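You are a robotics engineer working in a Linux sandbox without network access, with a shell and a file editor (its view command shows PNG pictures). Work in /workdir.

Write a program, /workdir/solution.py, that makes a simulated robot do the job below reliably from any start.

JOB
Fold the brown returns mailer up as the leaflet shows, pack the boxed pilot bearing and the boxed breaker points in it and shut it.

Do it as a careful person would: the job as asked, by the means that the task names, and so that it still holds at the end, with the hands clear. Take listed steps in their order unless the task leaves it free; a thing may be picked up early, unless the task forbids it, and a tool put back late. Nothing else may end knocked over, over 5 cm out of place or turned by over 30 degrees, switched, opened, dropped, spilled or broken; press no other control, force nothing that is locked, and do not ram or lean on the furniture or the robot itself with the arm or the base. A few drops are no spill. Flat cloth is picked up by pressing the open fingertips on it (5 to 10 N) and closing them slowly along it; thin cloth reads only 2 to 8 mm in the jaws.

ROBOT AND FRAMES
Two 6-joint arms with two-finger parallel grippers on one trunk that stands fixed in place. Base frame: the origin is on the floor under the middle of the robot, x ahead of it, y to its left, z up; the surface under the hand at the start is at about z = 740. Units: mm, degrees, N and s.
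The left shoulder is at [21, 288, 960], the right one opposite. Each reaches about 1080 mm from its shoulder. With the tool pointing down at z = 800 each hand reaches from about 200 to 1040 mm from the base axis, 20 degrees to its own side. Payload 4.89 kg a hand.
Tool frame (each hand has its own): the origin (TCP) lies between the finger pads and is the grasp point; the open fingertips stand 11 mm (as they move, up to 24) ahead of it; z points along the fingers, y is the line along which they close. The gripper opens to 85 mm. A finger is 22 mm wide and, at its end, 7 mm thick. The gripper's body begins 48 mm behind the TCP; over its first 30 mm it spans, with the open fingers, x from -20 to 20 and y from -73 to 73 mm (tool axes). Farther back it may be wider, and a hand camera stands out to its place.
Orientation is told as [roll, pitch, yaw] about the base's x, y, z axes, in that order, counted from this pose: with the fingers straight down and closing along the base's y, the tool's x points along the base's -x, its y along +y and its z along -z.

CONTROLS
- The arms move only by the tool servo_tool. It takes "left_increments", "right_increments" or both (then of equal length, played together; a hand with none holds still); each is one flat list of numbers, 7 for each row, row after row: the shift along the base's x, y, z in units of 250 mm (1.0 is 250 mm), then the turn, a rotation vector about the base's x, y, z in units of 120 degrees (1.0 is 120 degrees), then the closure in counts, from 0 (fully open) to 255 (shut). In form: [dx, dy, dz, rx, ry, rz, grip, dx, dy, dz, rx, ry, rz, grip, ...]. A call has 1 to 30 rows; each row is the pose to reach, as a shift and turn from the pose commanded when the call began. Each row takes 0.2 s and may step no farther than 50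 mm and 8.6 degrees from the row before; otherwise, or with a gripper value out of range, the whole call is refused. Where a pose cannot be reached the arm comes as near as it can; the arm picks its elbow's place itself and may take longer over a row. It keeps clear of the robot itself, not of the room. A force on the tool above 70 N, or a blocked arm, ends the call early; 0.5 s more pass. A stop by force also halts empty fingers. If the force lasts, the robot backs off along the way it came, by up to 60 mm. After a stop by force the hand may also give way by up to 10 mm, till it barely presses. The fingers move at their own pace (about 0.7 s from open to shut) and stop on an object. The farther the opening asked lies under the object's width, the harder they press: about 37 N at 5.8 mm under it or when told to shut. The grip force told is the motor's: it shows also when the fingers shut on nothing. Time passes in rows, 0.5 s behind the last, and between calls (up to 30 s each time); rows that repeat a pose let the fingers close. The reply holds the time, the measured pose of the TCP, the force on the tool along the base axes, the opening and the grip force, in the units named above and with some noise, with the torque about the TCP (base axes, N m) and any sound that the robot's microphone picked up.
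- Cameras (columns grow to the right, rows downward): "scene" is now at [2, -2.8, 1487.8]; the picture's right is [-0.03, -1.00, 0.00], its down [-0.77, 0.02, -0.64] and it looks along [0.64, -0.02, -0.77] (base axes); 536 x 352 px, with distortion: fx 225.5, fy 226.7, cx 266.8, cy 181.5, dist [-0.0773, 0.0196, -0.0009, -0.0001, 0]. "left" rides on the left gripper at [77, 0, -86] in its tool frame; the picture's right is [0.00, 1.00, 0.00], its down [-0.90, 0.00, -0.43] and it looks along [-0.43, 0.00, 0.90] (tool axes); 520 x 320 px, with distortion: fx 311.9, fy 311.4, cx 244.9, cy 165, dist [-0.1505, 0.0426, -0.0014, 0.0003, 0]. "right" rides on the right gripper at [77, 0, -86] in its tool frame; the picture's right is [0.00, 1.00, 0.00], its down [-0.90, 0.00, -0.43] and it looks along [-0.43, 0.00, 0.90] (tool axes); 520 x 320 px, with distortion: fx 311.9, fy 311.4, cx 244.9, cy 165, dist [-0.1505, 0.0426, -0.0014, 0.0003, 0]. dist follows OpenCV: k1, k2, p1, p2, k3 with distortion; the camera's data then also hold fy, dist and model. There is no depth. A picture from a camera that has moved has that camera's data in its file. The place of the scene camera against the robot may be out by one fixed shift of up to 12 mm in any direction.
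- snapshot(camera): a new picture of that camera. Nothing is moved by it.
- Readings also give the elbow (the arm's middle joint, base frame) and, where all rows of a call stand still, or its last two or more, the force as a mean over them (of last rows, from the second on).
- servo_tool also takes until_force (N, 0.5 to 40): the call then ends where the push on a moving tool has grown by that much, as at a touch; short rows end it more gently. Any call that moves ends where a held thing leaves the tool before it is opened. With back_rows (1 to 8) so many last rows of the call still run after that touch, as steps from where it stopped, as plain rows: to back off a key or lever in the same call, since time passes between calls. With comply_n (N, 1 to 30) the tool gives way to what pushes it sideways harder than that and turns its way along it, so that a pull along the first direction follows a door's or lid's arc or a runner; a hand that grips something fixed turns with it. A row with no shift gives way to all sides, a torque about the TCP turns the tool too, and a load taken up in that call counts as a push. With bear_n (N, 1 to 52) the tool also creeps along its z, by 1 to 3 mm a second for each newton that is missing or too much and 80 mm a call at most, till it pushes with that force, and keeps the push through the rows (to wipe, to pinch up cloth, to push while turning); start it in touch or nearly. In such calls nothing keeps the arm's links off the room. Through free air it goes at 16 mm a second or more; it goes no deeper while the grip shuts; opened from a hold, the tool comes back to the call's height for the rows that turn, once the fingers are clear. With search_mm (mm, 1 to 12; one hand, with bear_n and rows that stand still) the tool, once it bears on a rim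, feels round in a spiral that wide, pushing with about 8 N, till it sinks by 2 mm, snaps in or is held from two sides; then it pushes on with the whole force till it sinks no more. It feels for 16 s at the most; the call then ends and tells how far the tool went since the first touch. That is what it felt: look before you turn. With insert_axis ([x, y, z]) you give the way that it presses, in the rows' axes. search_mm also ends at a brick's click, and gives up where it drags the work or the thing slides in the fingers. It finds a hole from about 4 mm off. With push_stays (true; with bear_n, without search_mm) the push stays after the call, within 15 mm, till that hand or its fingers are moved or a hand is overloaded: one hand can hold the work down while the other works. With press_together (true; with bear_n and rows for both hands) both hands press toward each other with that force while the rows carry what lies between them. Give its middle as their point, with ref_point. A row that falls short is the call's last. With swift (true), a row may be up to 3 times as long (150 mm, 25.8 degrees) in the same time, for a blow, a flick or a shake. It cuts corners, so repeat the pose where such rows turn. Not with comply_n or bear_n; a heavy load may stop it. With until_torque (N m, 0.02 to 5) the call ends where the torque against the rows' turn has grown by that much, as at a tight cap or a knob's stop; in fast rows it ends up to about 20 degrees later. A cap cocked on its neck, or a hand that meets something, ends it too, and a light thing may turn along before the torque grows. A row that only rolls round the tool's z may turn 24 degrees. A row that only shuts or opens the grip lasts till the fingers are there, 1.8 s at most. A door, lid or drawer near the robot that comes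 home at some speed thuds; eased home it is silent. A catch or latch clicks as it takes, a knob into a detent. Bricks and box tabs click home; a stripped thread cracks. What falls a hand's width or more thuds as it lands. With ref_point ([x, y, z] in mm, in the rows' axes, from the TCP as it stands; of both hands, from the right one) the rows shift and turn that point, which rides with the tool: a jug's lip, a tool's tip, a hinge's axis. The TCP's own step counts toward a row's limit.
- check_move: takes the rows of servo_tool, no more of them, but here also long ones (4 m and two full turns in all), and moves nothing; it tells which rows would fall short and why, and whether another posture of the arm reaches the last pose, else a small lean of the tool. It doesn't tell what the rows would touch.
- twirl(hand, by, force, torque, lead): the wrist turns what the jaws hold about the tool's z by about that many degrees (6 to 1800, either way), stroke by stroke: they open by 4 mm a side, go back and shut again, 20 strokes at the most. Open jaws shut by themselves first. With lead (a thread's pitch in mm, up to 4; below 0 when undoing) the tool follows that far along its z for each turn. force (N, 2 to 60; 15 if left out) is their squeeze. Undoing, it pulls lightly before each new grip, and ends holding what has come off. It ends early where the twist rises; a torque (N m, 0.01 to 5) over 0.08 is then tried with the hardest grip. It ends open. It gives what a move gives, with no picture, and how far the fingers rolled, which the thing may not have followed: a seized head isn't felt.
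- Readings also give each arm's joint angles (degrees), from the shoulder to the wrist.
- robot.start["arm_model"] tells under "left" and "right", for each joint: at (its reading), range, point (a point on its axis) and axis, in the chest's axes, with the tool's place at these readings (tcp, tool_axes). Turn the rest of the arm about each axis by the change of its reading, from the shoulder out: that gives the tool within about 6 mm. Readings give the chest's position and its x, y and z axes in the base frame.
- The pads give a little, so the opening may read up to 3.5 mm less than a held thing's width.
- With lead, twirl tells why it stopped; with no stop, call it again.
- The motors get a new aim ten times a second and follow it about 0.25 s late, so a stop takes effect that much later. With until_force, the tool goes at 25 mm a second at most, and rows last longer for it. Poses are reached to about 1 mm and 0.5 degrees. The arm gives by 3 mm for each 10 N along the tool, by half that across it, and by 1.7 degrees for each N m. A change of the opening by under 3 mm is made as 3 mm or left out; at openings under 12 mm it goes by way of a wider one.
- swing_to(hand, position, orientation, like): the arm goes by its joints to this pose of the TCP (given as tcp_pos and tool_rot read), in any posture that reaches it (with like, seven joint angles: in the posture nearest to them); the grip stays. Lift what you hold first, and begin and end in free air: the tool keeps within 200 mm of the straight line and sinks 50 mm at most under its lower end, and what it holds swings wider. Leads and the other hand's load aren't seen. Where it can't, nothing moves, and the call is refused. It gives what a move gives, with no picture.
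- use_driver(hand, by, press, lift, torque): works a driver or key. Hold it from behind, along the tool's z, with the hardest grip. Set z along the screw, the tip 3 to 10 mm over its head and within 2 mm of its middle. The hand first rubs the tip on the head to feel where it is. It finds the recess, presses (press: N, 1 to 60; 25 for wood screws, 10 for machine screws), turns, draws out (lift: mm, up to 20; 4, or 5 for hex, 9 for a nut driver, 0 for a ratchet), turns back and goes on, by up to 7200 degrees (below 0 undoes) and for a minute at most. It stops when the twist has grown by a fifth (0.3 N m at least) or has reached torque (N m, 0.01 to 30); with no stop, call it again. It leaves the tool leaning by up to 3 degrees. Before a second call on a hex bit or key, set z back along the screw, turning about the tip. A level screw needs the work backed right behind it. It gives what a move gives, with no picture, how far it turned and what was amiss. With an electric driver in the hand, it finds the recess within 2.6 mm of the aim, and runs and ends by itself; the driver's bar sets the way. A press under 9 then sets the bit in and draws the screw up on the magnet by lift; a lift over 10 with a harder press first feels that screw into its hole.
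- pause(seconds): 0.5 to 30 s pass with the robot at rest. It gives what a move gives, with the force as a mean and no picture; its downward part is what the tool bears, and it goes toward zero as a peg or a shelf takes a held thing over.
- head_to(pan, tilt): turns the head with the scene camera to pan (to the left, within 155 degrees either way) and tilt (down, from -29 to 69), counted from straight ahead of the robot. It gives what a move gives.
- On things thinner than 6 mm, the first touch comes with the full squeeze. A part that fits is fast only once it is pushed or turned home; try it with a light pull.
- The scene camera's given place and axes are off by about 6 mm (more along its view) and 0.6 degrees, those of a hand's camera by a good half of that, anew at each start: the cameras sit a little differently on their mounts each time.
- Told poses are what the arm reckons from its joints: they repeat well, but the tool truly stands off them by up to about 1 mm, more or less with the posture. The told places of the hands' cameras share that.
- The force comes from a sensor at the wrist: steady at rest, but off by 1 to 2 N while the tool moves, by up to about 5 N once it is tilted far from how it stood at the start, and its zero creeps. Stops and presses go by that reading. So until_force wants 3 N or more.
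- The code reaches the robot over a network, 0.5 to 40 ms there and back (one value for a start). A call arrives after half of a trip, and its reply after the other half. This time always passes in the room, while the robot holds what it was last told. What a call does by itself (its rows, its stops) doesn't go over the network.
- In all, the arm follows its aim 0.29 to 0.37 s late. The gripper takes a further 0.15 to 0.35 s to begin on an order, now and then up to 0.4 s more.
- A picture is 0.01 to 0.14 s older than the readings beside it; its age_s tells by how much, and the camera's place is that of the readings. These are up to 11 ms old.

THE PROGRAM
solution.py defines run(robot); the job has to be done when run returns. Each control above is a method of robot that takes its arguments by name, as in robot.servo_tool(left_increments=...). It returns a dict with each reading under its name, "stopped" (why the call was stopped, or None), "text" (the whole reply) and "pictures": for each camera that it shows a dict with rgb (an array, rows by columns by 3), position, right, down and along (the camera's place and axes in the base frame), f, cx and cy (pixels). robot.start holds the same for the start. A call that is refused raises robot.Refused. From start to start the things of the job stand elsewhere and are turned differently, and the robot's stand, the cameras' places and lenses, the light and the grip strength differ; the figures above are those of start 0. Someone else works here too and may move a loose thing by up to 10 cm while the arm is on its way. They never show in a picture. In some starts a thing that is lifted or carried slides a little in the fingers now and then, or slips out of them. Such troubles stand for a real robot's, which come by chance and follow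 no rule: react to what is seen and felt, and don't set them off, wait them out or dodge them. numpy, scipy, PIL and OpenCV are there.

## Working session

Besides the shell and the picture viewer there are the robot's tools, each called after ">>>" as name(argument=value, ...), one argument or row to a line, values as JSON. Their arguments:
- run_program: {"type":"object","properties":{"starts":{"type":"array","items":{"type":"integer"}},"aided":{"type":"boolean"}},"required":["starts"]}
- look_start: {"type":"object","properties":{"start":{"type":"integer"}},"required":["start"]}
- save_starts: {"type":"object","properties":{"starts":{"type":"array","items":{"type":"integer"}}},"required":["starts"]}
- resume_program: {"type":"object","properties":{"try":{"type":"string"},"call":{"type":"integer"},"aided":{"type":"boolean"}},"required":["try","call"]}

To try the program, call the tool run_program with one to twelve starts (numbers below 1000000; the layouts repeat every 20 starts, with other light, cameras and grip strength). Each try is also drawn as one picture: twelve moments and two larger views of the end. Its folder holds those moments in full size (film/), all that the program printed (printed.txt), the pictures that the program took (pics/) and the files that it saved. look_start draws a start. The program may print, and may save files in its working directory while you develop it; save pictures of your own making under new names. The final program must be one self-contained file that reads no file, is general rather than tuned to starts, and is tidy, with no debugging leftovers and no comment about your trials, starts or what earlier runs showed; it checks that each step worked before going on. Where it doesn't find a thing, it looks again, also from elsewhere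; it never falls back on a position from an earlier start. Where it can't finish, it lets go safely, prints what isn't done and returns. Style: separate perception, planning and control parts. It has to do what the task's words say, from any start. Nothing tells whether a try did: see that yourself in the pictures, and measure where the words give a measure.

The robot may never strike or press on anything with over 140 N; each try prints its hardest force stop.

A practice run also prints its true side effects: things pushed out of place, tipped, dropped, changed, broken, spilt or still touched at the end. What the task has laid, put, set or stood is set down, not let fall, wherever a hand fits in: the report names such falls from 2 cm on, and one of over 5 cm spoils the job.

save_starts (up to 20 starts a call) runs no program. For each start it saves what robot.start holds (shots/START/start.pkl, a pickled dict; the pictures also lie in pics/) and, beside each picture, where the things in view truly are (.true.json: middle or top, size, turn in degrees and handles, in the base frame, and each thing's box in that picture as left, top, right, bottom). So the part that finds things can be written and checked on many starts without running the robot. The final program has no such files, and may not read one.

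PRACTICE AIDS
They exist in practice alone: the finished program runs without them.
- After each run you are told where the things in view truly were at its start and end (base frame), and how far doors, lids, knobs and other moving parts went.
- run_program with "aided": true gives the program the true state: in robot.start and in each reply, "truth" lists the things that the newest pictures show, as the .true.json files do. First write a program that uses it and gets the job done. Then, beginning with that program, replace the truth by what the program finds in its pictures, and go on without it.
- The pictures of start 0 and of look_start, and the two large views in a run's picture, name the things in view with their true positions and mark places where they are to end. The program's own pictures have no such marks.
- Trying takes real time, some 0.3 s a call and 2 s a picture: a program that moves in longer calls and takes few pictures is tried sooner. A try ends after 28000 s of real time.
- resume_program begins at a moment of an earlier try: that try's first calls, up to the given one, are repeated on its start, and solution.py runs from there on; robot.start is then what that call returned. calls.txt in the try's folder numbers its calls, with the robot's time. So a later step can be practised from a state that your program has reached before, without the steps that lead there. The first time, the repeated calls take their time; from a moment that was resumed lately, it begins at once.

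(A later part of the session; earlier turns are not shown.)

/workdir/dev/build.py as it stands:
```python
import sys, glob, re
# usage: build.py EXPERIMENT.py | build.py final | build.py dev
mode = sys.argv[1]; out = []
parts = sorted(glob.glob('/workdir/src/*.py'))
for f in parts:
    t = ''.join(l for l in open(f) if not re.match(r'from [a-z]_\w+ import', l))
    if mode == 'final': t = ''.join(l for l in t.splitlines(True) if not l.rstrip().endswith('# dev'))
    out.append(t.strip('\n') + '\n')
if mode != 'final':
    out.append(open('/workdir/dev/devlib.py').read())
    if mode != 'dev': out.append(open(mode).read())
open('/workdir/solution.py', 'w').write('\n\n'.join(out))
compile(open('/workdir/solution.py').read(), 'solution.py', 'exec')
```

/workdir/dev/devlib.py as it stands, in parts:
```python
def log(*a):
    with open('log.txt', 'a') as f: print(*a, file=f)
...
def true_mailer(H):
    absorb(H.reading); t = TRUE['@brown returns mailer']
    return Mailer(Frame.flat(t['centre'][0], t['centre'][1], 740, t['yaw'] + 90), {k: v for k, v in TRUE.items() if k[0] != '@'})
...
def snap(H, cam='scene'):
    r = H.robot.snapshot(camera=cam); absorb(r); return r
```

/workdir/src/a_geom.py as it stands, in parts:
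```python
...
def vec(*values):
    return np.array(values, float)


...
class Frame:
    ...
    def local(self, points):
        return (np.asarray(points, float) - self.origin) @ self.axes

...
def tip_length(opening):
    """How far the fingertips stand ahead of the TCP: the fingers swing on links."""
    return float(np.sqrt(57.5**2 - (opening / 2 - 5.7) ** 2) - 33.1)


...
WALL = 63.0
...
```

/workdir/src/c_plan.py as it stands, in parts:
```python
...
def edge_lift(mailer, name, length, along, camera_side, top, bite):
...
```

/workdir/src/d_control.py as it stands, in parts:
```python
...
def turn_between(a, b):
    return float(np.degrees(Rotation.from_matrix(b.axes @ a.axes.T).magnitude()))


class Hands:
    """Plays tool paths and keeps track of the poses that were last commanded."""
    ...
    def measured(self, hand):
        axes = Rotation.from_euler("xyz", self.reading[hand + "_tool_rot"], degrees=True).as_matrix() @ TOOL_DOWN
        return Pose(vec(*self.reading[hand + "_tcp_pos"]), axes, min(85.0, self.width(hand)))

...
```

```bash
cd /workdir; cat runs/018_start0/calls.txt | cut -c1-200; cat > dev/e3.py <<'E'
def run(robot):
    H = Hands(robot); m = true_mailer(H)
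    E = edge_lift(m, 'front', WALL, 30, 1, 80, 4.5)
    log(robot.start['text'])
    p = H.measured('right'); log('want', E.bite[-1].position, 'is', p.position, turn_between(p, E.bite[-1]))
    for y in (-37.6, -30.6, 30.6, 37.6): log(y, m.frame.local(p.position + p.axes @ vec(0, y, tip_length(61.2))))
    snap(H, 'right'); snap(H, 'left')
E
python3 dev/build.py dev/e3.py
```

```text
1 3.7 s servo_tool
2 5.0 s servo_tool
3 6.5 s servo_tool
4 11.3 s servo_tool
5 13.5 s servo_tool
6 16.4 s servo_tool
7 18.8 s servo_tool
8 20.5 s servo_tool
```

>>> resume_program(
  try="018_start0",
  call=3,
  aided=true,
)

```text
start 0: the program ran to its end; ended at 7 s after 2 calls; force stops 0; side effects: return box is still touched; return box front is still touched; return box back is still touched; picture: runs/019_start0/film.png
truly, at the start (base frame, mm): brown returns mailer middle [596.0, -83.0, 741.0], turned -93.0 degrees; boxed pilot bearing middle [669.0, 228.0, 749.0], turned -128.0 degrees; brown returns mailer inside top [600.0, -83.0, 743.0], turned -93.0 degrees; boxed breaker points middle [590.0, -372.0, 749.0], turned -87.0 degrees; brown returns mailer left inner wall middle [606.0, 106.0, 741.0], turned to -0.0 degrees (shut 90.0, open 0.0); brown returns mailer left wall top middle [604.0, 72.0, 741.0], turned to -0.0 degrees (shut 90.0, open 0.0); brown returns mailer left front ear middle [520.0, 29.0, 741.0], turned to -0.0 degrees (shut 90.0, open 0.0); brown returns mailer left outer wall middle [602.0, 37.0, 741.0], turned to -0.0 degrees (shut 90.0, open 0.0); brown returns mailer right inner wall middle [586.0, -271.0, 741.0], turned to -0.0 degrees (shut 90.0, open 0.0); brown returns mailer right wall top middle [587.0, -237.0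, 741.0], turned to -0.0 degrees (shut 90.0, open 0.0); brown returns mailer left back ear middle [683.0, 20.0, 741.0], turned to 0.0 degrees (shut 90.0, open 0.0); brown returns mailer right outer wall middle [589.0, -202.0, 741.0], turned to -0.0 degrees (shut 90.0, open 0.0); brown returns mailer front wall middle [513.0, -78.0, 741.0], turned to 0.0 degrees (shut 90.0, open 0.0); brown returns mailer right back ear middle [671.0, -194.0, 741.0], turned to 0.0 degrees (shut 90.0, open 0.0); brown returns mailer right front ear middle [508.0, -186.0, 741.0], turned to -0.0 degrees (shut 90.0, open 0.0); brown returns mailer left lid wing middle [765.0, 9.0, 741.0], turned to 0.0 degrees (shut 90.0, open 0.0)
truly, at the end (base frame, mm): brown returns mailer middle [596.0, -83.0, 741.0], turned -93.0 degrees; boxed pilot bearing middle [669.0, 228.0, 749.0], turned -128.0 degrees; brown returns mailer inside top [600.0, -83.0, 743.0], turned -93.0 degrees; boxed breaker points middle [590.0, -372.0, 749.0], turned -87.0 degrees; brown returns mailer front wall middle [513.0, -78.0, 741.0], turned to 0.0 degrees (shut 90.0, open 0.0); brown returns mailer back wall middle [679.0, -87.0, 741.0], turned to 0.0 degrees (shut 90.0, open 0.0); brown returns mailer right front ear middle [509.0, -186.0, 741.0], turned to 0.0 degrees (shut 90.0, open 0.0); brown returns mailer left outer wall middle [602.0, 37.0, 741.0], turned to 0.0 degrees (shut 90.0, open 0.0); brown returns mailer left back ear middle [683.0, 20.0, 741.0], turned to 0.0 degrees (shut 90.0, open 0.0); brown returns mailer right outer wall middle [589.0, -203.0, 741.0], turned to 0.0 degrees (shut 90.0, open 0.0); brown returns mailer left front ear middle [520.0, 29.0, 741.0], turned to 0.0 degrees (shut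 90.0, open 0.0); brown returns mailer left wall top middle [604.0, 72.0, 742.0], turned to -0.0 degrees (shut 90.0, open 0.0); brown returns mailer right back ear middle [671.0, -194.0, 741.0], turned to 0.0 degrees (shut 90.0, open 0.0); brown returns mailer right wall top middle [588.0, -237.0, 742.0], turned to -0.0 degrees (shut 90.0, open 0.0); brown returns mailer lid middle [760.0, -91.0, 742.0], turned to -0.0 degrees (shut 90.0, open 0.0); brown returns mailer left inner wall middle [606.0, 106.0, 742.0], turned to -0.0 degrees (shut 90.0, open 0.0)
truly, parts that move: brown returns mailer left inner wall turns from 90 (shut) to 0 (open) degrees: -0 at the start, -0 to -0 on the way, -0 at the end; brown returns mailer left wall top turns from 90 (shut) to 0 (open) degrees: -0 at the start, -0 to -0 on the way, -0 at the end; brown returns mailer left front ear turns from 90 (shut) to 0 (open) degrees: -0 at the start, -0 to -0 on the way, 0 at the end; brown returns mailer left outer wall turns from 90 (shut) to 0 (open) degrees: -0 at the start, -0 to -0 on the way, 0 at the end; brown returns mailer right inner wall turns from 90 (shut) to 0 (open) degrees: -0 at the start, -0 to -0 on the way, -0 at the end; brown returns mailer right wall top turns from 90 (shut) to 0 (open) degrees: -0 at the start, -0 to -0 on the way, -0 at the end; brown returns mailer left back ear turns from 90 (shut) to 0 (open) degrees: 0 at the start, 0 to 0 on the way, 0 at the end; brown returns mailer right outer wall turns from 90 (shut) to 0 (open) degrees: -0 at the start, -0 to -0 on the way, 0 at the end
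```

```bash
cd /workdir; ls runs | tail -2; cut -c1-250 runs/019_start0/log.txt; ls runs/019_start0/pics
```

```text
018_start0
019_start0
time_s: 6.5
left_tcp_pos: [602.3, -69.6, 756.2]
left_tool_rot: [-0.1, -22.2, -92.9]
left_wrist_force: [-5.2, 2.1, 29.0]
left_torque: [0.27, 0.21, 0.0]
left_grip_width: 85.7
left_grip_force: 1.3
left_joint angles: [24.6, 45.6, 0.0, 92.5, 146.6, 69.4, -66.8]
left_elbow: [333.1, 287.1, 1257.1]
right_tcp_pos: [512.1, -108.5, 763.1]
right_tool_rot: [-3.5, 0.0, 87.0]
right_wrist_force: [-4.0, -0.3, 5.7]
right_torque: [0.01, 0.2, 0.0]
right_grip_width: 61.2
right_grip_force: 3.0
right_joint angles: [21.0, 29.6, 0.0, 117.8, 150.6, 91.3, -66.0]
right_elbow: [254.0, -338.0, 1329.2]
right joints allow a turn about the tool's z of: [240.0, -110.0]
chest position: [-0.6, 0.2, 960.0]
chest axes: [[1.0, 0.0, 0.0008], [0.0, 1.0, -0.0001], [-0.0008, 0.0001, 1.0]]
head pan, tilt: [-1.8, 50.4]
want [ 513.14212116 -108.69877295  760.75933386] is [ 512.1 -108.5  763.1] 0.4999999999999999
-37.6 [-43.77720765 -29.85603987   6.70140891]
-30.6 [-50.76415124 -29.85603987   6.27406914]
30.6 [-111.8500009   -29.85603987    2.53789852]
37.6 [-118.83694449  -29.85603987    2.11055874]
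005_right.json
005_right.png
006_left.json
006_left.png
```

```bash
cd /workdir; ls; ls src dev runs
```

```text
dev
pics
runs
shots
solution.py
src
start0
dev:
build.py
c1.py
c2.py
devlib.py
e1.py
e2.py
e3.py
lib0.py
lib1.py
model.py
vis.py

runs:
002_start0
003_start0
004_start0
005_start0
006_start0
007_start0
008_start0
009_start0
010_start0
011_start0
012_start0
013_start0
014_start0
015_start0
016_start0
017_start0
018_start0
019_start0

src:
a_geom.py
c_plan.py
d_control.py
```

```bash
cd /workdir; cat src/a_geom.py src/c_plan.py src/d_control.py; cat dev/devlib.py dev/e2.py dev/build.py
```

```text
"""Folds the returns mailer, packs the two boxed parts into it and shuts it."""
from dataclasses import dataclass, field, replace

import cv2
import numpy as np
from scipy import ndimage
from scipy.optimize import least_squares
from scipy.spatial.transform import Rotation

# ======================================================================================
# Geometry (mm and degrees)
# ======================================================================================


def vec(*values):
    return np.array(values, float)


EX, EY, EZ = vec(1, 0, 0), vec(0, 1, 0), vec(0, 0, 1)
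TOOL_DOWN = np.diag([-1.0, 1.0, -1.0])
SIDES = {"left": 1, "right": -1}
OTHER = {"left": "right", "right": "left"}


def unit(v):
    return v / np.linalg.norm(v)


def sind(angle):
    return np.sin(np.radians(angle))


def cosd(angle):
    return np.cos(np.radians(angle))


def wrap(angle, period=360.0):
    return (angle + period / 2) % period - period / 2


def turn(axis, angle):
    return Rotation.from_rotvec(unit(np.asarray(axis, float)) * np.radians(angle)).as_matrix()


def ramp(value, start, end):
    """0 up to `start`, 1 from `end` on, linear between."""
    return float(np.clip((value - start) / (end - start), 0.0, 1.0))


def sweep(start, end, step):
    """Values from just after `start` up to `end`, at most `step` apart."""
    count = max(1, int(np.ceil(abs(end - start) / step)))
    return np.linspace(start, end, count + 1)[1:]


@dataclass(frozen=True)
class Frame:
    """A place and a set of axes (the columns of `axes`) in the base frame."""

    origin: np.ndarray
    axes: np.ndarray

    @staticmethod
    def flat(x, y, z, yaw):
        return Frame(vec(x, y, z), turn(EZ, yaw))

    @property
    def yaw(self):
        return float(np.degrees(np.arctan2(self.axes[1, 0], self.axes[0, 0])))

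    def at(self, *point):
        return self.origin + self.axes @ vec(*point)

    def place(self, points):
        return self.origin + np.asarray(points, float) @ self.axes.T

    def local(self, points):
        return (np.asarray(points, float) - self.origin) @ self.axes

    def child(self, origin, axes):
        return Frame(self.place(origin), self.axes @ axes)


@dataclass(frozen=True)
class Pose:
    """A tool pose with the opening of the jaws."""

    position: np.ndarray
    axes: np.ndarray
    opening: float

    def moved(self, shift):
        return replace(self, position=self.position + shift)

    def backed(self, distance):
        return self.moved(-distance * self.axes[:, 2])

    def opened(self, opening):
        return replace(self, opening=opening)


def tool_axes(pointing, camera_side):
    """Tool axes with the fingers along `pointing` and the camera toward `camera_side`."""
    z = unit(pointing)
    x = unit(camera_side - z * (camera_side @ z))
    return np.column_stack([x, np.cross(z, x), z])


def tip_length(opening):
    """How far the fingertips stand ahead of the TCP: the fingers swing on links."""
    return float(np.sqrt(57.5**2 - (opening / 2 - 5.7) ** 2) - 33.1)


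def tip_pose(point, axes, opening, x=0.0, y=0.0):
    """The pose that puts the spot (x, y) of the fingertips' plane at `point`."""
    return Pose(point - axes @ vec(x, y, tip_length(opening)), axes, opening)


# --------------------------------------------------------------------------------------
# The mailer as a tree of hinged panels.  Mailer frame: origin on the table under the
# middle of the floor, X toward the lid, Y to the left.  Panel frame: origin on its
# crease, x from the crease to the free edge, z out of the face that ends up inside.
# --------------------------------------------------------------------------------------

CARD = 3.0
HALF_DEPTH = 51.5
HALF_WIDTH = 88.3
WALL = 63.0
WALL_HALF = 84.9
WALL_TOP = 6.8
INNER_WALL = 60.0
EAR = 45.0
LID = 99.1
LID_HALF = 77.0
WING = 52.5
TUCK = 56.7


@dataclass(frozen=True)
class Panel:
    parent: str
    hinge: tuple
    heading: float
    outline: np.ndarray


def both_halves(half):
    """The outline whose half at y >= 0 is given, from the crease outward."""
    half = np.array(half, float)
    return np.vstack([half * [1, -1], half[::-1]])


def rounded(centre, radius, start, end, count=5):
    return [(centre[0] + radius * cosd(a), centre[1] + radius * sind(a)) for a in np.linspace(start, end, count)]


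def build_panels():
    def flipped(points, sign):
        points = np.array(points, float) * [1, -sign]
        return points if sign < 0 else points[::-1]

    ear = [(0, 1.8), (41, 1.8), (EAR, 5.8), (EAR, 45), (21, 59), (0, 60.5)]
    wing = [(0, 1.8), (8, 2.8), (17, 6.3), (26, 12.3), (35, 20.3), (44, 31.3), (52, 43.3), (WING, 72.3), (0, 90.8)]
    notch = rounded((WALL, 0), 10, 90, 170)
    tuck = [(0, 72)] + rounded((TUCK - 20, 52), 20, 90, 0)
    panels = {
        "floor": Panel("", (0, 0), 0, both_halves([(-HALF_DEPTH, HALF_WIDTH), (HALF_DEPTH, HALF_WIDTH)])),
        "front": Panel("floor", (-HALF_DEPTH, 0), 180, both_halves([(0, WALL_HALF), (WALL, WALL_HALF)] + notch)),
        "back": Panel("floor", (HALF_DEPTH, 0), 0, both_halves([(0, WALL_HALF), (WALL, WALL_HALF)])),
        "lid": Panel("back", (WALL, 0), 0, both_halves([(0, LID_HALF), (LID, LID_HALF)])),
        "tuck": Panel("lid", (LID, 0), 0, both_halves(tuck)),
    }
    for side, s in SIDES.items():
        panels[side + " front ear"] = Panel("front", (0, -s * WALL_HALF), -s * 90, flipped(ear, -s))
        panels[side + " back ear"] = Panel("back", (0, s * WALL_HALF), s * 90, flipped(ear, s))
        panels[side + " wing"] = Panel("lid", (0, s * LID_HALF), s * 90, flipped(wing, s))
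        panels[side + " outer"] = Panel(
            "floor", (0, s * HALF_WIDTH), s * 90, both_halves([(0, HALF_DEPTH), (WALL, HALF_DEPTH)])
        )
        panels[side + " top"] = Panel(side + " outer", (WALL, 0), 0, both_halves([(0, 47.5), (WALL_TOP, 47.5)]))
        panels[side + " inner"] = Panel(side + " top", (WALL_TOP, 0), 0, both_halves([(0, 47.3), (INNER_WALL, 44.5)]))
    return panels


PANELS = build_panels()


@dataclass(frozen=True)
class Mailer:
    """Where the mailer lies and how far each crease is folded."""

    frame: Frame
    angles: dict = field(default_factory=dict)

    def angle(self, name):
        return self.angles.get(name, 0.0)

    def folded(self, changes):
        return Mailer(self.frame, {**self.angles, **changes})

    def panel(self, name):
        part = PANELS[name]
        if not part.parent:
            return self.frame.child(vec(0, 0, CARD / 2), np.eye(3))
        c, s = cosd(part.heading), sind(part.heading)
        ca, sa = cosd(self.angle(name)), sind(self.angle(name))
        axes = np.array([[c * ca, -s, -c * sa], [s * ca, c, -s * sa], [sa, 0.0, ca]])
        return self.panel(part.parent).child(vec(*part.hinge, 0), axes)


def rest_angle(folded_to):
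    """Where a crease comes to rest after it has been folded so far."""
    return max(0.0, 0.6 * (folded_to - 15.0))
from a_geom import *  # dev
# ======================================================================================
# Planning: tool paths from the mailer's geometry
# ======================================================================================

SHUT = 0.0
PAD_HALF = 11.0
LIFT_OPENING = 60.0


def grip_pose(panel, point, slant, opening, camera_side):
    """Jaws astride a panel with the fingertips at `point` of it (once they are shut).

    The fingers come from the panel's free edge, slanted toward its +y by `slant`;
    the camera lies on the side of the panel's y that `camera_side` (+1 or -1) gives.
    """
    outward = panel.axes @ vec(cosd(slant), sind(slant), 0)
    across = panel.axes @ vec(-sind(slant), cosd(slant), 0)
    axes = tool_axes(-outward, camera_side * across)
    return tip_pose(panel.at(*point, 0), axes, SHUT).opened(opening)


def edge_pose(mailer, name, point, angle, camera_side):
    """The far pad of the open jaws against the edge of a flap that is raised by `angle`."""
    outward, along, up = mailer.folded({name: 0.0}).panel(name).axes.T
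    lean = 4.0 + 0.5 * angle
    axes = tool_axes(-up * cosd(lean) - outward * sind(lean), camera_side * along)
    far = np.sign(axes[:, 1] @ outward) * LIFT_OPENING / 2
    return tip_pose(mailer.folded({name: angle}).panel(name).at(*point, -CARD / 2), axes, LIFT_OPENING, y=far)


@dataclass(frozen=True)
class EdgeLift:
    """Raising a flat flap by the friction of one pad on its edge."""

    beside: Pose
    bite: list
    lift: list
    release: list


def edge_lift(mailer, name, length, along, camera_side, top, bite):
    def pose(radius, angle):
        return edge_pose(mailer, name, (radius, along), angle, camera_side)

    rest = rest_angle(top)
    return EdgeLift(
        beside=pose(length + 8, 0).moved(5 * EZ),
        bite=[pose(length + 7, 0), pose(length - bite, 0).moved(-0.3 * EZ)],
        lift=[pose(length - bite, angle) for angle in sweep(0, top, 5)],
        release=[pose(length - bite * ramp(a, rest, top), a) for a in sweep(top, rest, 8)] + [pose(length + 8, rest)],
    )


def pin_pose(mailer, hand, point):
    """Open fingers on the flat card, one behind the other, the hand leaning to its own side."""
    away = SIDES[hand] * mailer.frame.axes[:, 1]
    axes = tool_axes(-EZ * cosd(22) - away * sind(22), away)
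    return tip_pose(mailer.frame.at(*point, CARD), axes, 85.0, x=PAD_HALF)


def front_grip(mailer, hand, angle, opening=SHUT, slant=25.0):
    s = SIDES[hand]
    return grip_pose(mailer.folded({"front": angle}).panel("front"), (36, -s * 32), -s * slant, opening, -s)


def back_ear_grip(mailer, hand, wall, ear, opening=SHUT):
    s = SIDES[hand]
    panel = mailer.folded({"back": wall, hand + " back ear": ear}).panel(hand + " back ear")
    return grip_pose(panel, (22, -s * 32), -s * 52, opening, s)
from a_geom import *  # dev
# ======================================================================================
# Control: the two hands
# ======================================================================================


class Trouble(Exception):
    """A step did not go as planned."""


def blend(a, b, share):
    rotation = Rotation.from_matrix(b.axes @ a.axes.T).as_rotvec()
    return Pose(
        a.position + (b.position - a.position) * share,
        Rotation.from_rotvec(rotation * share).as_matrix() @ a.axes,
        a.opening + (b.opening - a.opening) * share,
    )


def turn_between(a, b):
    return float(np.degrees(Rotation.from_matrix(b.axes @ a.axes.T).magnitude()))


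class Hands:
    """Plays tool paths and keeps track of the poses that were last commanded."""

    ROWS_PER_CALL = 30

    def __init__(self, robot):
        self.robot = robot
        self.reading = robot.start
        self.pose = {hand: self.measured(hand) for hand in SIDES}

    def measured(self, hand):
        axes = Rotation.from_euler("xyz", self.reading[hand + "_tool_rot"], degrees=True).as_matrix() @ TOOL_DOWN
        return Pose(vec(*self.reading[hand + "_tcp_pos"]), axes, min(85.0, self.width(hand)))

    def width(self, hand):
        return float(self.reading[hand + "_grip_width"])

    def force(self, hand):
        return vec(*self.reading[hand + "_wrist_force"])

    def torque(self, hand):
        return vec(*self.reading[hand + "_torque"])

    def adopt_measured(self, hand):
        self.pose[hand] = self.measured(hand).opened(self.pose[hand].opening)

    def move(self, paths, step=45.0, twist=8.0, settle=0, **options):
        """Take each hand through its poses, in step with the other; True if no stop ended it."""
        rows = self._rows(paths, step, twist)
        rows += rows[-1:] * settle
        for first in range(0, len(rows), self.ROWS_PER_CALL):
            if not self._play(rows[first : first + self.ROWS_PER_CALL], options):
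                return False
        return True

    def _rows(self, paths, step, twist):
        rows, last = [], {hand: self.pose[hand] for hand in paths}
        for index in range(max(len(path) for path in paths.values())):
            goal = {hand: path[min(index, len(path) - 1)] for hand, path in paths.items()}
            need = max(
                max(np.linalg.norm(goal[h].position - last[h].position) / step, turn_between(last[h], goal[h]) / twist)
                for h in paths
            )
            count = max(1, int(np.ceil(need)))
            rows += [{h: blend(last[h], goal[h], (k + 1) / count) for h in paths} for k in range(count)]
            last = goal
        return rows

    def _play(self, rows, options):
        increments = {hand + "_increments": self._increments(hand, [row[hand] for row in rows]) for hand in rows[0]}
        self.reading = self.robot.servo_tool(**increments, **options)
        self.pose.update(rows[-1])
        stopped = self.reading["stopped"]
        astray = [h for h in rows[0] if np.linalg.norm(self.measured(h).position - self.pose[h].position) > 15]
        if stopped or astray or "short" in self.reading["text"]: log("  !!", stopped, astray, self.reading["text"].split("\n")[:3], [l for l in self.reading["text"].split("\n") if "short" in l])  # dev
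        for hand in SIDES if stopped else astray:
            self.adopt_measured(hand)
        if (stopped and "until_force" not in options) or (astray and not stopped):
            raise Trouble(f"a move was cut short ({stopped or 'pose not reached'})")
        return not stopped

    def _increments(self, hand, poses):
        start, numbers = self.pose[hand], []
        for pose in poses:
            rotation = Rotation.from_matrix(pose.axes @ start.axes.T).as_rotvec(degrees=True)
            closure = int(round(np.clip(255 * (1 - pose.opening / 85.0), 0, 255)))
            numbers += [*map(float, (pose.position - start.position) / 250), *map(float, rotation / 120), closure]
        return numbers

    def go(self, hand, *poses, **options):
        return self.move({hand: list(poses)}, **options)

    def jaws(self, opening, *hands):
        self.move({hand: [self.pose[hand].opened(opening)] for hand in hands}, settle=1)

    def touch(self, hand, shift, force=4.0):
        """Shift the hand until it meets something; True if it did."""
        return not self.go(hand, self.pose[hand].moved(shift), step=3.0, until_force=force)
def log(*a):
    with open('log.txt', 'a') as f: print(*a, file=f)
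TN = {'inner wall': 'inner', 'wall top': 'top', 'outer wall': 'outer', 'lid wing': 'wing', 'front wall': 'front', 'back wall': 'back', 'tuck flap': 'tuck', 'brown returns mailer ': ''}
TRUE = {}
def absorb(r):
    for t in r.get('truth') or []:
        n = t['name']
        if 'now' in t:
            for a, b in TN.items(): n = n.replace(a, b)
            TRUE[n] = t['now']
        elif 'centre' in t: TRUE['@' + n] = t
    return {n for n in []}
def true_mailer(H):
    absorb(H.reading); t = TRUE['@brown returns mailer']
    return Mailer(Frame.flat(t['centre'][0], t['centre'][1], 740, t['yaw'] + 90), {k: v for k, v in TRUE.items() if k[0] != '@'})
def sh(n): return n.replace('left ', 'L').replace('right ', 'R').replace('front ear', 'fe').replace('back ear', 'be')
def st(H, tag, r=None):
    r = r or H.reading; old = dict(TRUE); TRUE.clear(); absorb(r); now = dict(TRUE); TRUE.update({**old, **now})
    t = now.get('@brown returns mailer'); L = H.reading
    a = ' '.join('%s=%.0f' % (sh(k), v) for k, v in sorted(now.items()) if k[0] != '@' and abs(v) > 1)
    snd = [l for l in L['text'].split('\n') if any(w in l.lower() for w in ('sound', 'click', 'heard', 'thud'))]
    log('%-14s t=%.0f' % (tag, L['time_s']), *['%s F%s w%.1f' % (h[0], np.round(L[h + '_wrist_force']).astype(int).tolist(), L[h + '_grip_width']) for h in ('left', 'right')], a, '|', t and (np.array(t['centre']).astype(int).tolist(), t['yaw'] + 90, t['tilt']), snd or '')
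def snap(H, cam='scene'):
    r = H.robot.snapshot(camera=cam); absorb(r); return r
def run(robot):
    H = Hands(robot); m = true_mailer(H)
    pin = pin_pose(m, 'left', (5, 20))
    E = edge_lift(m, 'front', WALL, 30, 1, 80, 4.5)
    H.move({'left': [pin.moved(120 * EZ), pin.moved(8 * EZ)], 'right': [E.beside.moved(100 * EZ), E.beside.moved(20 * EZ)]})
    H.move({'left': [pin.moved(-15 * EZ)], 'right': [E.beside]}, step=8); st(H, 'press')
    H.go('right', *E.bite, step=6, settle=1); st(H, 'bite')
    H.go('right', *E.lift, step=9); st(H, 'lifted')
    H.go('right', *E.release, step=12); st(H, 'released')
    g = front_grip(m, 'right', 46, 40)
    away = Pose(vec(560, 330, 950), pin.axes, 85)
    H.move({'left': [pin.moved(30 * EZ), away], 'right': [H.pose['right'].backed(8), g.backed(45)]}); st(H, 'pre')
    H.go('right', g, step=12); H.jaws(SHUT, 'right'); st(H, 'grip')
    if H.width('right') < 1: return
    H.go('right', *[front_grip(m, 'right', a) for a in sweep(46, 90, 7)]); st(H, 'up')
    m = Mailer(Frame.flat(520, -50, 740, 0))
    H.go('right', front_grip(m, 'right', 90), step=12, twist=4); st(H, 'carried')
    H.go('right', *[front_grip(m, 'right', a) for a in sweep(90, 140, 6)], settle=1); st(H, 'over')
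    H.go('right', *[front_grip(m, 'right', a) for a in sweep(140, 90, 7)]); st(H, 'hold')
    m = m.folded({'front': 90})
    E = edge_lift(m, 'left back ear', EAR, -25, 1, 75, 6)
    H.go('left', E.beside.moved(100 * EZ), E.beside.moved(20 * EZ)); H.go('left', E.beside, step=8); st(H, 'beside')
    H.go('left', *E.bite, step=6, settle=1); st(H, 'bite')
    H.go('left', *E.lift, step=9); st(H, 'lifted')
    H.go('left', *E.release, step=12); st(H, 'released')
    g = back_ear_grip(m, 'left', 0, 52, 40)
    H.go('left', H.pose['left'].backed(15), g.backed(45)); st(H, 'pre')
    H.go('left', g.backed(15), back_ear_grip(m, 'left', 0, 56, 26).backed(6), back_ear_grip(m, 'left', 0, 60, 10), step=8); H.jaws(SHUT, 'left'); st(H, 'grip')
    if H.width('left') < 1: return
    H.go('left', *[back_ear_grip(m, 'left', a, 60 * (1 - ramp(a, 10, 90))) for a in sweep(0, 96, 6)]); st(H, 'wall up')
    H.go('right', front_grip(m, 'right', 80)); H.jaws(30, 'right'); H.go('right', H.pose['right'].backed(60), Pose(vec(480, -380, 930), H.pose['right'].axes, 30)); st(H, 'let go')
    H.go('left', *[back_ear_grip(m, 'left', a, 0) for a in sweep(96, 138, 5)], settle=1); st(H, 'over')
    snap(H)
    H.go('left', *[back_ear_grip(m, 'left', a, 25 * ramp(a, 100, 74)) for a in sweep(138, 74, 6)]); st(H, 'back')
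    H.jaws(30, 'left'); H.go('left', H.pose['left'].backed(60)); st(H, 'free'); st(H, 'free', snap(H))
import sys, glob, re
# usage: build.py EXPERIMENT.py | build.py final | build.py dev
mode = sys.argv[1]; out = []
parts = sorted(glob.glob('/workdir/src/*.py'))
for f in parts:
    t = ''.join(l for l in open(f) if not re.match(r'from [a-z]_\w+ import', l))
    if mode == 'final': t = ''.join(l for l in t.splitlines(True) if not l.rstrip().endswith('# dev'))
    out.append(t.strip('\n') + '\n')
if mode != 'final':
    out.append(open('/workdir/dev/devlib.py').read())
    if mode != 'dev': out.append(open(mode).read())
open('/workdir/solution.py', 'w').write('\n\n'.join(out))
compile(open('/workdir/solution.py').read(), 'solution.py', 'exec')
```

```bash
cd /workdir; cat dev/model.py dev/c2.py dev/vis.py dev/e3.py; ls pics start0/pics; cat start0/pics/*.true.json 2>/dev/null | head -50
```

```text
"""offline kinematics + clearance + drawing"""
import sys, pickle; sys.path.insert(0, '/workdir/src')
from a_geom import *
from scipy.spatial import cKDTree
from PIL import Image
S0 = pickle.load(open('/workdir/shots/0/start.pkl', 'rb')); AM = S0['arm_model']; CH = vec(0, 0, 960)
IDX = [0, 1, 3, 4, 5, 6]
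def fk(h, q, full=False):
    m = AM[h]; R = np.eye(3); t = np.zeros(3); ax = []; pt = []
    for k, i in enumerate(IDX):
        a = R @ vec(*m['axis'][i]); p = R @ vec(*m['point'][i]) + t; ax.append(a); pt.append(p + CH)
        Q = turn(a, q[k] - m['at'][i]); R = Q @ R; t = Q @ (t - p) + p
    P = R @ vec(*m['tcp']) + t + CH; A = R @ np.array(m['tool_axes']).T
    return (P, A, ax, pt) if full else (P, A)
def q0(h): return np.array(AM[h]['at'])[IDX]
def ik(h, P, A, q):
    q = q.copy()
    for it in range(60):
        p, a, ax, pt = fk(h, q, True)
        e = np.r_[P - p, 200 * Rotation.from_matrix(A @ a.T).as_rotvec()]
        if np.linalg.norm(e) < 0.3: break
        J = np.array([np.r_[np.cross(x, p - o), 200 * x] for x, o in zip(ax, pt)]).T
        d = np.degrees(np.linalg.solve(J.T @ J + 30 * np.eye(6), J.T @ e)); q += d * min(1, 15 / np.abs(d).max())
    return q, np.linalg.norm(e)
def margin(h, q):
    r = np.array(AM[h]['range'])[IDX]; return np.minimum(q - r[:, 0], r[:, 1] - q).min()
def box_pts(x, y, z, d=4):
    g = [np.linspace(a, b, max(2, int(np.ceil((b - a) / d)) + 1)) for a, b in (x, y, z)]
    P = np.stack(np.meshgrid(*g), -1).reshape(-1, 3)
    on = sum(np.isclose(P[:, i], a) | np.isclose(P[:, i], b) for i, (a, b) in enumerate((x, y, z))) > 0
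    return P[on]
def link(p, q, r, hw, d=4):
    p, q = vec(*p), vec(*q); u = unit(q - p); n = vec(-u[1], u[0]); L = np.linalg.norm(q - p)
    o = [p + u * t + n * s * r for t in np.arange(0, L, d) for s in (-1, 1)] + [c + r * vec(cosd(a), sind(a)) for c in (p, q) for a in range(0, 360, 45)]
    return np.array([(x, a, b) for a, b in o for x in np.linspace(-hw, hw, 5)])
def cyl(r, z0, z1, d=8):
    return np.array([(r * cosd(a), r * sind(a), z) for z in np.arange(z0, z1 + 1, d) for a in range(0, 360, 15)])
_G = {}
def gripper(w):
    w = round(w)
    if w in _G: return _G[w]
    sn = (w / 2 - 5.7) / 57.5; a = np.degrees(np.arcsin(sn)); J = vec(13.2 + 57.5 * sn, -77.6 + 57.5 * cosd(a)); q = 40 - a
    C2 = J + (18, -6.5); C1 = vec(30.6, -83.6) + 31.8 * vec(cosd(q - 7.4), sind(q - 7.4))
    pad = box_pts((-11, 11), (w / 2, w / 2 + 7), (J[1] + 7, J[1] + 44.5), 3)
    lk = np.vstack([link((13.2, -77.6), J, 6, 19), link(J, C2, 6, 13.5), link(C1, C2, 6, 13), link(J + (4, 8), J + (1, 36), 2.5, 8), link(J + (5, 8), C2, 4, 13)])
    mir = lambda P: np.vstack([P, P * [1, -1, 1]])
    body = np.vstack([box_pts((-20, 20), (-20, 20), (-80, -63), 6), box_pts((-30, 30), (-36, 36), (-105, -80), 8), cyl(38, -175, -105)])
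    Rc = turn(EY, -25.5); cam = np.vstack([box_pts((-13, 13), (-15, 15), (-26, 0), 5) @ Rc.T + (76, 0, -90), link((0, -125), (0, -112), 3, 1) + (50, 0, 0)])
    _G[w] = {'pad': mir(pad), 'link': mir(lk), 'body': body, 'cam': cam}
    return _G[w]
def capsule(a, b, r, d=14):
    u = unit(b - a); v = unit(np.cross(u, vec(.3, .5, .8))); n = np.cross(u, v)
    return np.array([a + u * t + r * (v * cosd(k) + n * sind(k)) for t in np.linspace(0, np.linalg.norm(b - a), int(np.linalg.norm(b - a) / d) + 2) for k in range(0, 360, 30)])
def arm_pts(h, q):
    P, A, ax, pt = fk(h, q, True); z = A[:, 2]
    w3 = P - z * 242; w2 = w3 - ax[4] * ((w3 - pt[4]) @ ax[4])
    lat = w2 - pt[3]; e = pt[2]
    return np.vstack([capsule(P - z * 150, w3 - z * 58, 40), capsule(w3, w2 + unit(w2 - w3) * 58, 40), capsule(w2, pt[3] - unit(lat) * 45, 40), capsule(pt[3], e, 45), capsule(e + ax[2] * 0, pt[1] + (e - pt[1]) * 0.1, 60, 30)])
def hand_pts(pose): return {k: pose.position + v @ pose.axes.T for k, v in gripper(pose.opening).items()}
def panel_dist(m, name, P):
    L = m.panel(name).local(P); O = PANELS[name].outline; a = O; b = np.roll(O, -1, 0); e = b - a
    d = L[:, None, :2] - a; t = np.clip((d * e).sum(-1) / np.maximum((e * e).sum(-1), 1e-9), 0, 1)
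    dist = np.linalg.norm(d - t[..., None] * e, axis=-1).min(1)
    y = L[:, 1:2]; x = L[:, 0:1]
    cross = ((a[:, 1] > y) != (b[:, 1] > y)) & (x < a[:, 0] + (y - a[:, 1]) * e[:, 0] / np.where(e[:, 1] == 0, 1e-9, e[:, 1]))
    dist[cross.sum(1) % 2 == 1] = 0
    return np.hypot(dist, np.maximum(np.abs(L[:, 2]) - 1.5, 0))
class Checker:
    def __init__(s): s.q = {h: q0(h) for h in SIDES}; s.pose = {h: Pose(*fk(h, q0(h)), 85) for h in SIDES}
    def move(s, h, pose):
        a = s.pose[h]; rv = Rotation.from_matrix(pose.axes @ a.axes.T).as_rotvec(); n = int(np.degrees(np.linalg.norm(rv)) / 15) + 1
        for k in range(1, n + 1):
            s.q[h], err = ik(h, a.position + (pose.position - a.position) * k / n, Rotation.from_rotvec(rv * k / n).as_matrix() @ a.axes, s.q[h])
        s.pose[h] = pose; return err
    def check(s, tag, m, poses, limit=8, quiet=False):
        out = []; pts = {}
        for h, pose in poses.items():
            err = s.move(h, pose); G = hand_pts(pose); G['arm'] = arm_pts(h, s.q[h]); pts[h] = np.vstack(list(G.values()))
            t = '%s q=%s' % (h[0], s.q[h].round().astype(int).tolist()) + (' IKERR %.0f' % err if err > 1 else '') + (' LIMIT %.0f' % margin(h, s.q[h]) if margin(h, s.q[h]) < 8 else '')
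            for k, P in G.items():
                zt = P[:, 2].min() - m.frame.origin[2]
                if zt < (25 if k in ('cam', 'arm', 'body') else limit): t += ' %s/table=%.0f' % (k, zt)
                P = P[np.linalg.norm(P - m.frame.origin, axis=1) < 330]
                if len(P):
                    for name in PANELS:
                        d = panel_dist(m, name, P).min()
                        if d < limit: t += ' %s/%s=%.0f' % (k, name.replace('left ', 'L').replace('right ', 'R').replace(' ', ''), d)
            out.append(t)
        if len(pts) == 2:
            d = cKDTree(pts['left']).query(pts['right'])[0].min()
            if d < 60: out.append('HANDS %.0f' % d)
        if not quiet: print(tag, ' | '.join(out))
        s.pts = pts; s.m = m
    def draw(s, views=((0, 90), (0, 0), (90, 0), (35, 30)), scale=0.9, size=420):
        ims = []
        for az, el in views:
            f = turn(EZ, az) @ vec(cosd(el), 0, -sind(el)); r = turn(EZ, az) @ -EY; d = np.cross(f, r); c = s.m.frame.at(0, 0, 90)
            pr = lambda P: np.c_[(P - c) @ r, (P - c) @ d] * scale + size / 2
            im = np.full((size, size, 3), 255, np.uint8)
            for h, P in s.pts.items():
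                for u, v in pr(P).astype(int):
                    if 0 <= u < size and 0 <= v < size: im[v, u] = (0, 0, 200) if h == 'left' else (0, 130, 0)
            for name, part in PANELS.items():
                cv2.polylines(im, [pr(s.m.panel(name).place(np.c_[part.outline, np.zeros(len(part.outline))])).astype(np.int32)], True, (220, 60, 0), 1)
            ims.append(im)
        return np.hstack(ims)
def save(ims, name): Image.fromarray(np.vstack(ims)).save('/workdir/pics/' + name)
from model import *
from c_plan import *
for x in (500,600):
  for slant,pt in ((50,(20,30)),(55,(22,30)),(60,(24,30)),(55,(24,34))):
    m = Mailer(Frame.flat(x, 0, 740, 0)); C = Checker(); s=1
    print(x,slant,pt)
    for wall,ear,w in ((0,60,20),(60,15,0),(100,0,0),(130,0,0),(138,0,0)):
        mm=m.folded({'back':wall,'left back ear':ear,'front':78})
        C.check('  back %d'%wall, mm, {'left': grip_pose(mm.panel('left back ear'),(pt[0],-pt[1]),-slant,w,s)}, quiet=wall in (60,100))
import numpy as np, cv2, json, glob
from PIL import Image
def load(path):
    c = json.load(open(path.replace('.png', '.json')))
    c = {k: (np.array(v, float) if isinstance(v, list) else v) for k, v in c.items()}
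    c['rgb'] = np.asarray(Image.open(path).convert('RGB')); return c
def project(c, P):
    P = np.asarray(P, float); d = P - c['position']
    z = d @ c['along']; x = d @ c['right'] / z; y = d @ c['down'] / z
    k1, k2, p1, p2, k3 = c['dist']; r2 = x * x + y * y
    k = 1 + k1 * r2 + k2 * r2 ** 2 + k3 * r2 ** 3
    xd = x * k + 2 * p1 * x * y + p2 * (r2 + 2 * x * x); yd = y * k + p1 * (r2 + 2 * y * y) + 2 * p2 * x * y
    return np.stack([c['f'] * xd + c['cx'], c['fy'] * yd + c['cy']], -1)
def plane(c, o, eu, ev, ur, vr, s, grid=10, gamma=1.0):
    u = np.arange(ur[0], ur[1], 1 / s); v = np.arange(vr[0], vr[1], 1 / s)
    U, W = np.meshgrid(u, v)
    uv = project(c, np.array(o, float) + U[..., None] * np.array(eu, float) + W[..., None] * np.array(ev, float)).astype('float32')
    im = cv2.remap(c['rgb'], uv[..., 0], uv[..., 1], cv2.INTER_CUBIC)
    im = (255 * (im / 255.) ** gamma).astype('uint8')
    if grid:
        o2 = im.copy()
        for a in range(int(np.ceil(ur[0] / grid)) * grid, int(ur[1]), grid):
            x = int(round((a - ur[0]) * s)); cv2.line(o2, (x, 0), (x, im.shape[0]), (255, 0, 0) if a % 50 == 0 else (0, 0, 255), 1)
            if a % 20 == 0: cv2.putText(im, str(a), (x - 8, 10), 0, 0.35, (255, 255, 0), 1); cv2.putText(o2, str(a), (x - 8, 10), 0, 0.35, (255, 255, 0), 1)
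        for a in range(int(np.ceil(vr[0] / grid)) * grid, int(vr[1]), grid):
            y = int(round((a - vr[0]) * s)); cv2.line(o2, (0, y), (im.shape[1], y), (255, 0, 0) if a % 50 == 0 else (0, 0, 255), 1)
            if a % 20 == 0: cv2.putText(im, str(a), (0, y + 3), 0, 0.35, (255, 255, 0), 1); cv2.putText(o2, str(a), (0, y + 3), 0, 0.35, (255, 255, 0), 1)
        im = cv2.addWeighted(im, 0.75, o2, 0.25, 0)
    return im
def run(robot):
    H = Hands(robot); m = true_mailer(H)
    E = edge_lift(m, 'front', WALL, 30, 1, 80, 4.5)
    log(robot.start['text'])
    p = H.measured('right'); log('want', E.bite[-1].position, 'is', p.position, turn_between(p, E.bite[-1]))
    for y in (-37.6, -30.6, 30.6, 37.6): log(y, m.frame.local(p.position + p.axes @ vec(0, y, tip_length(61.2))))
    snap(H, 'right'); snap(H, 'left')
pics:
all_scene.png
all_top.png
blank.png
c1.png
grip.png
leaf.png
leaf2.png
rect1.png
rect2.png

start0/pics:
000_left.json
000_left.png
000_right.json
000_right.png
000_scene.json
000_scene.png
```

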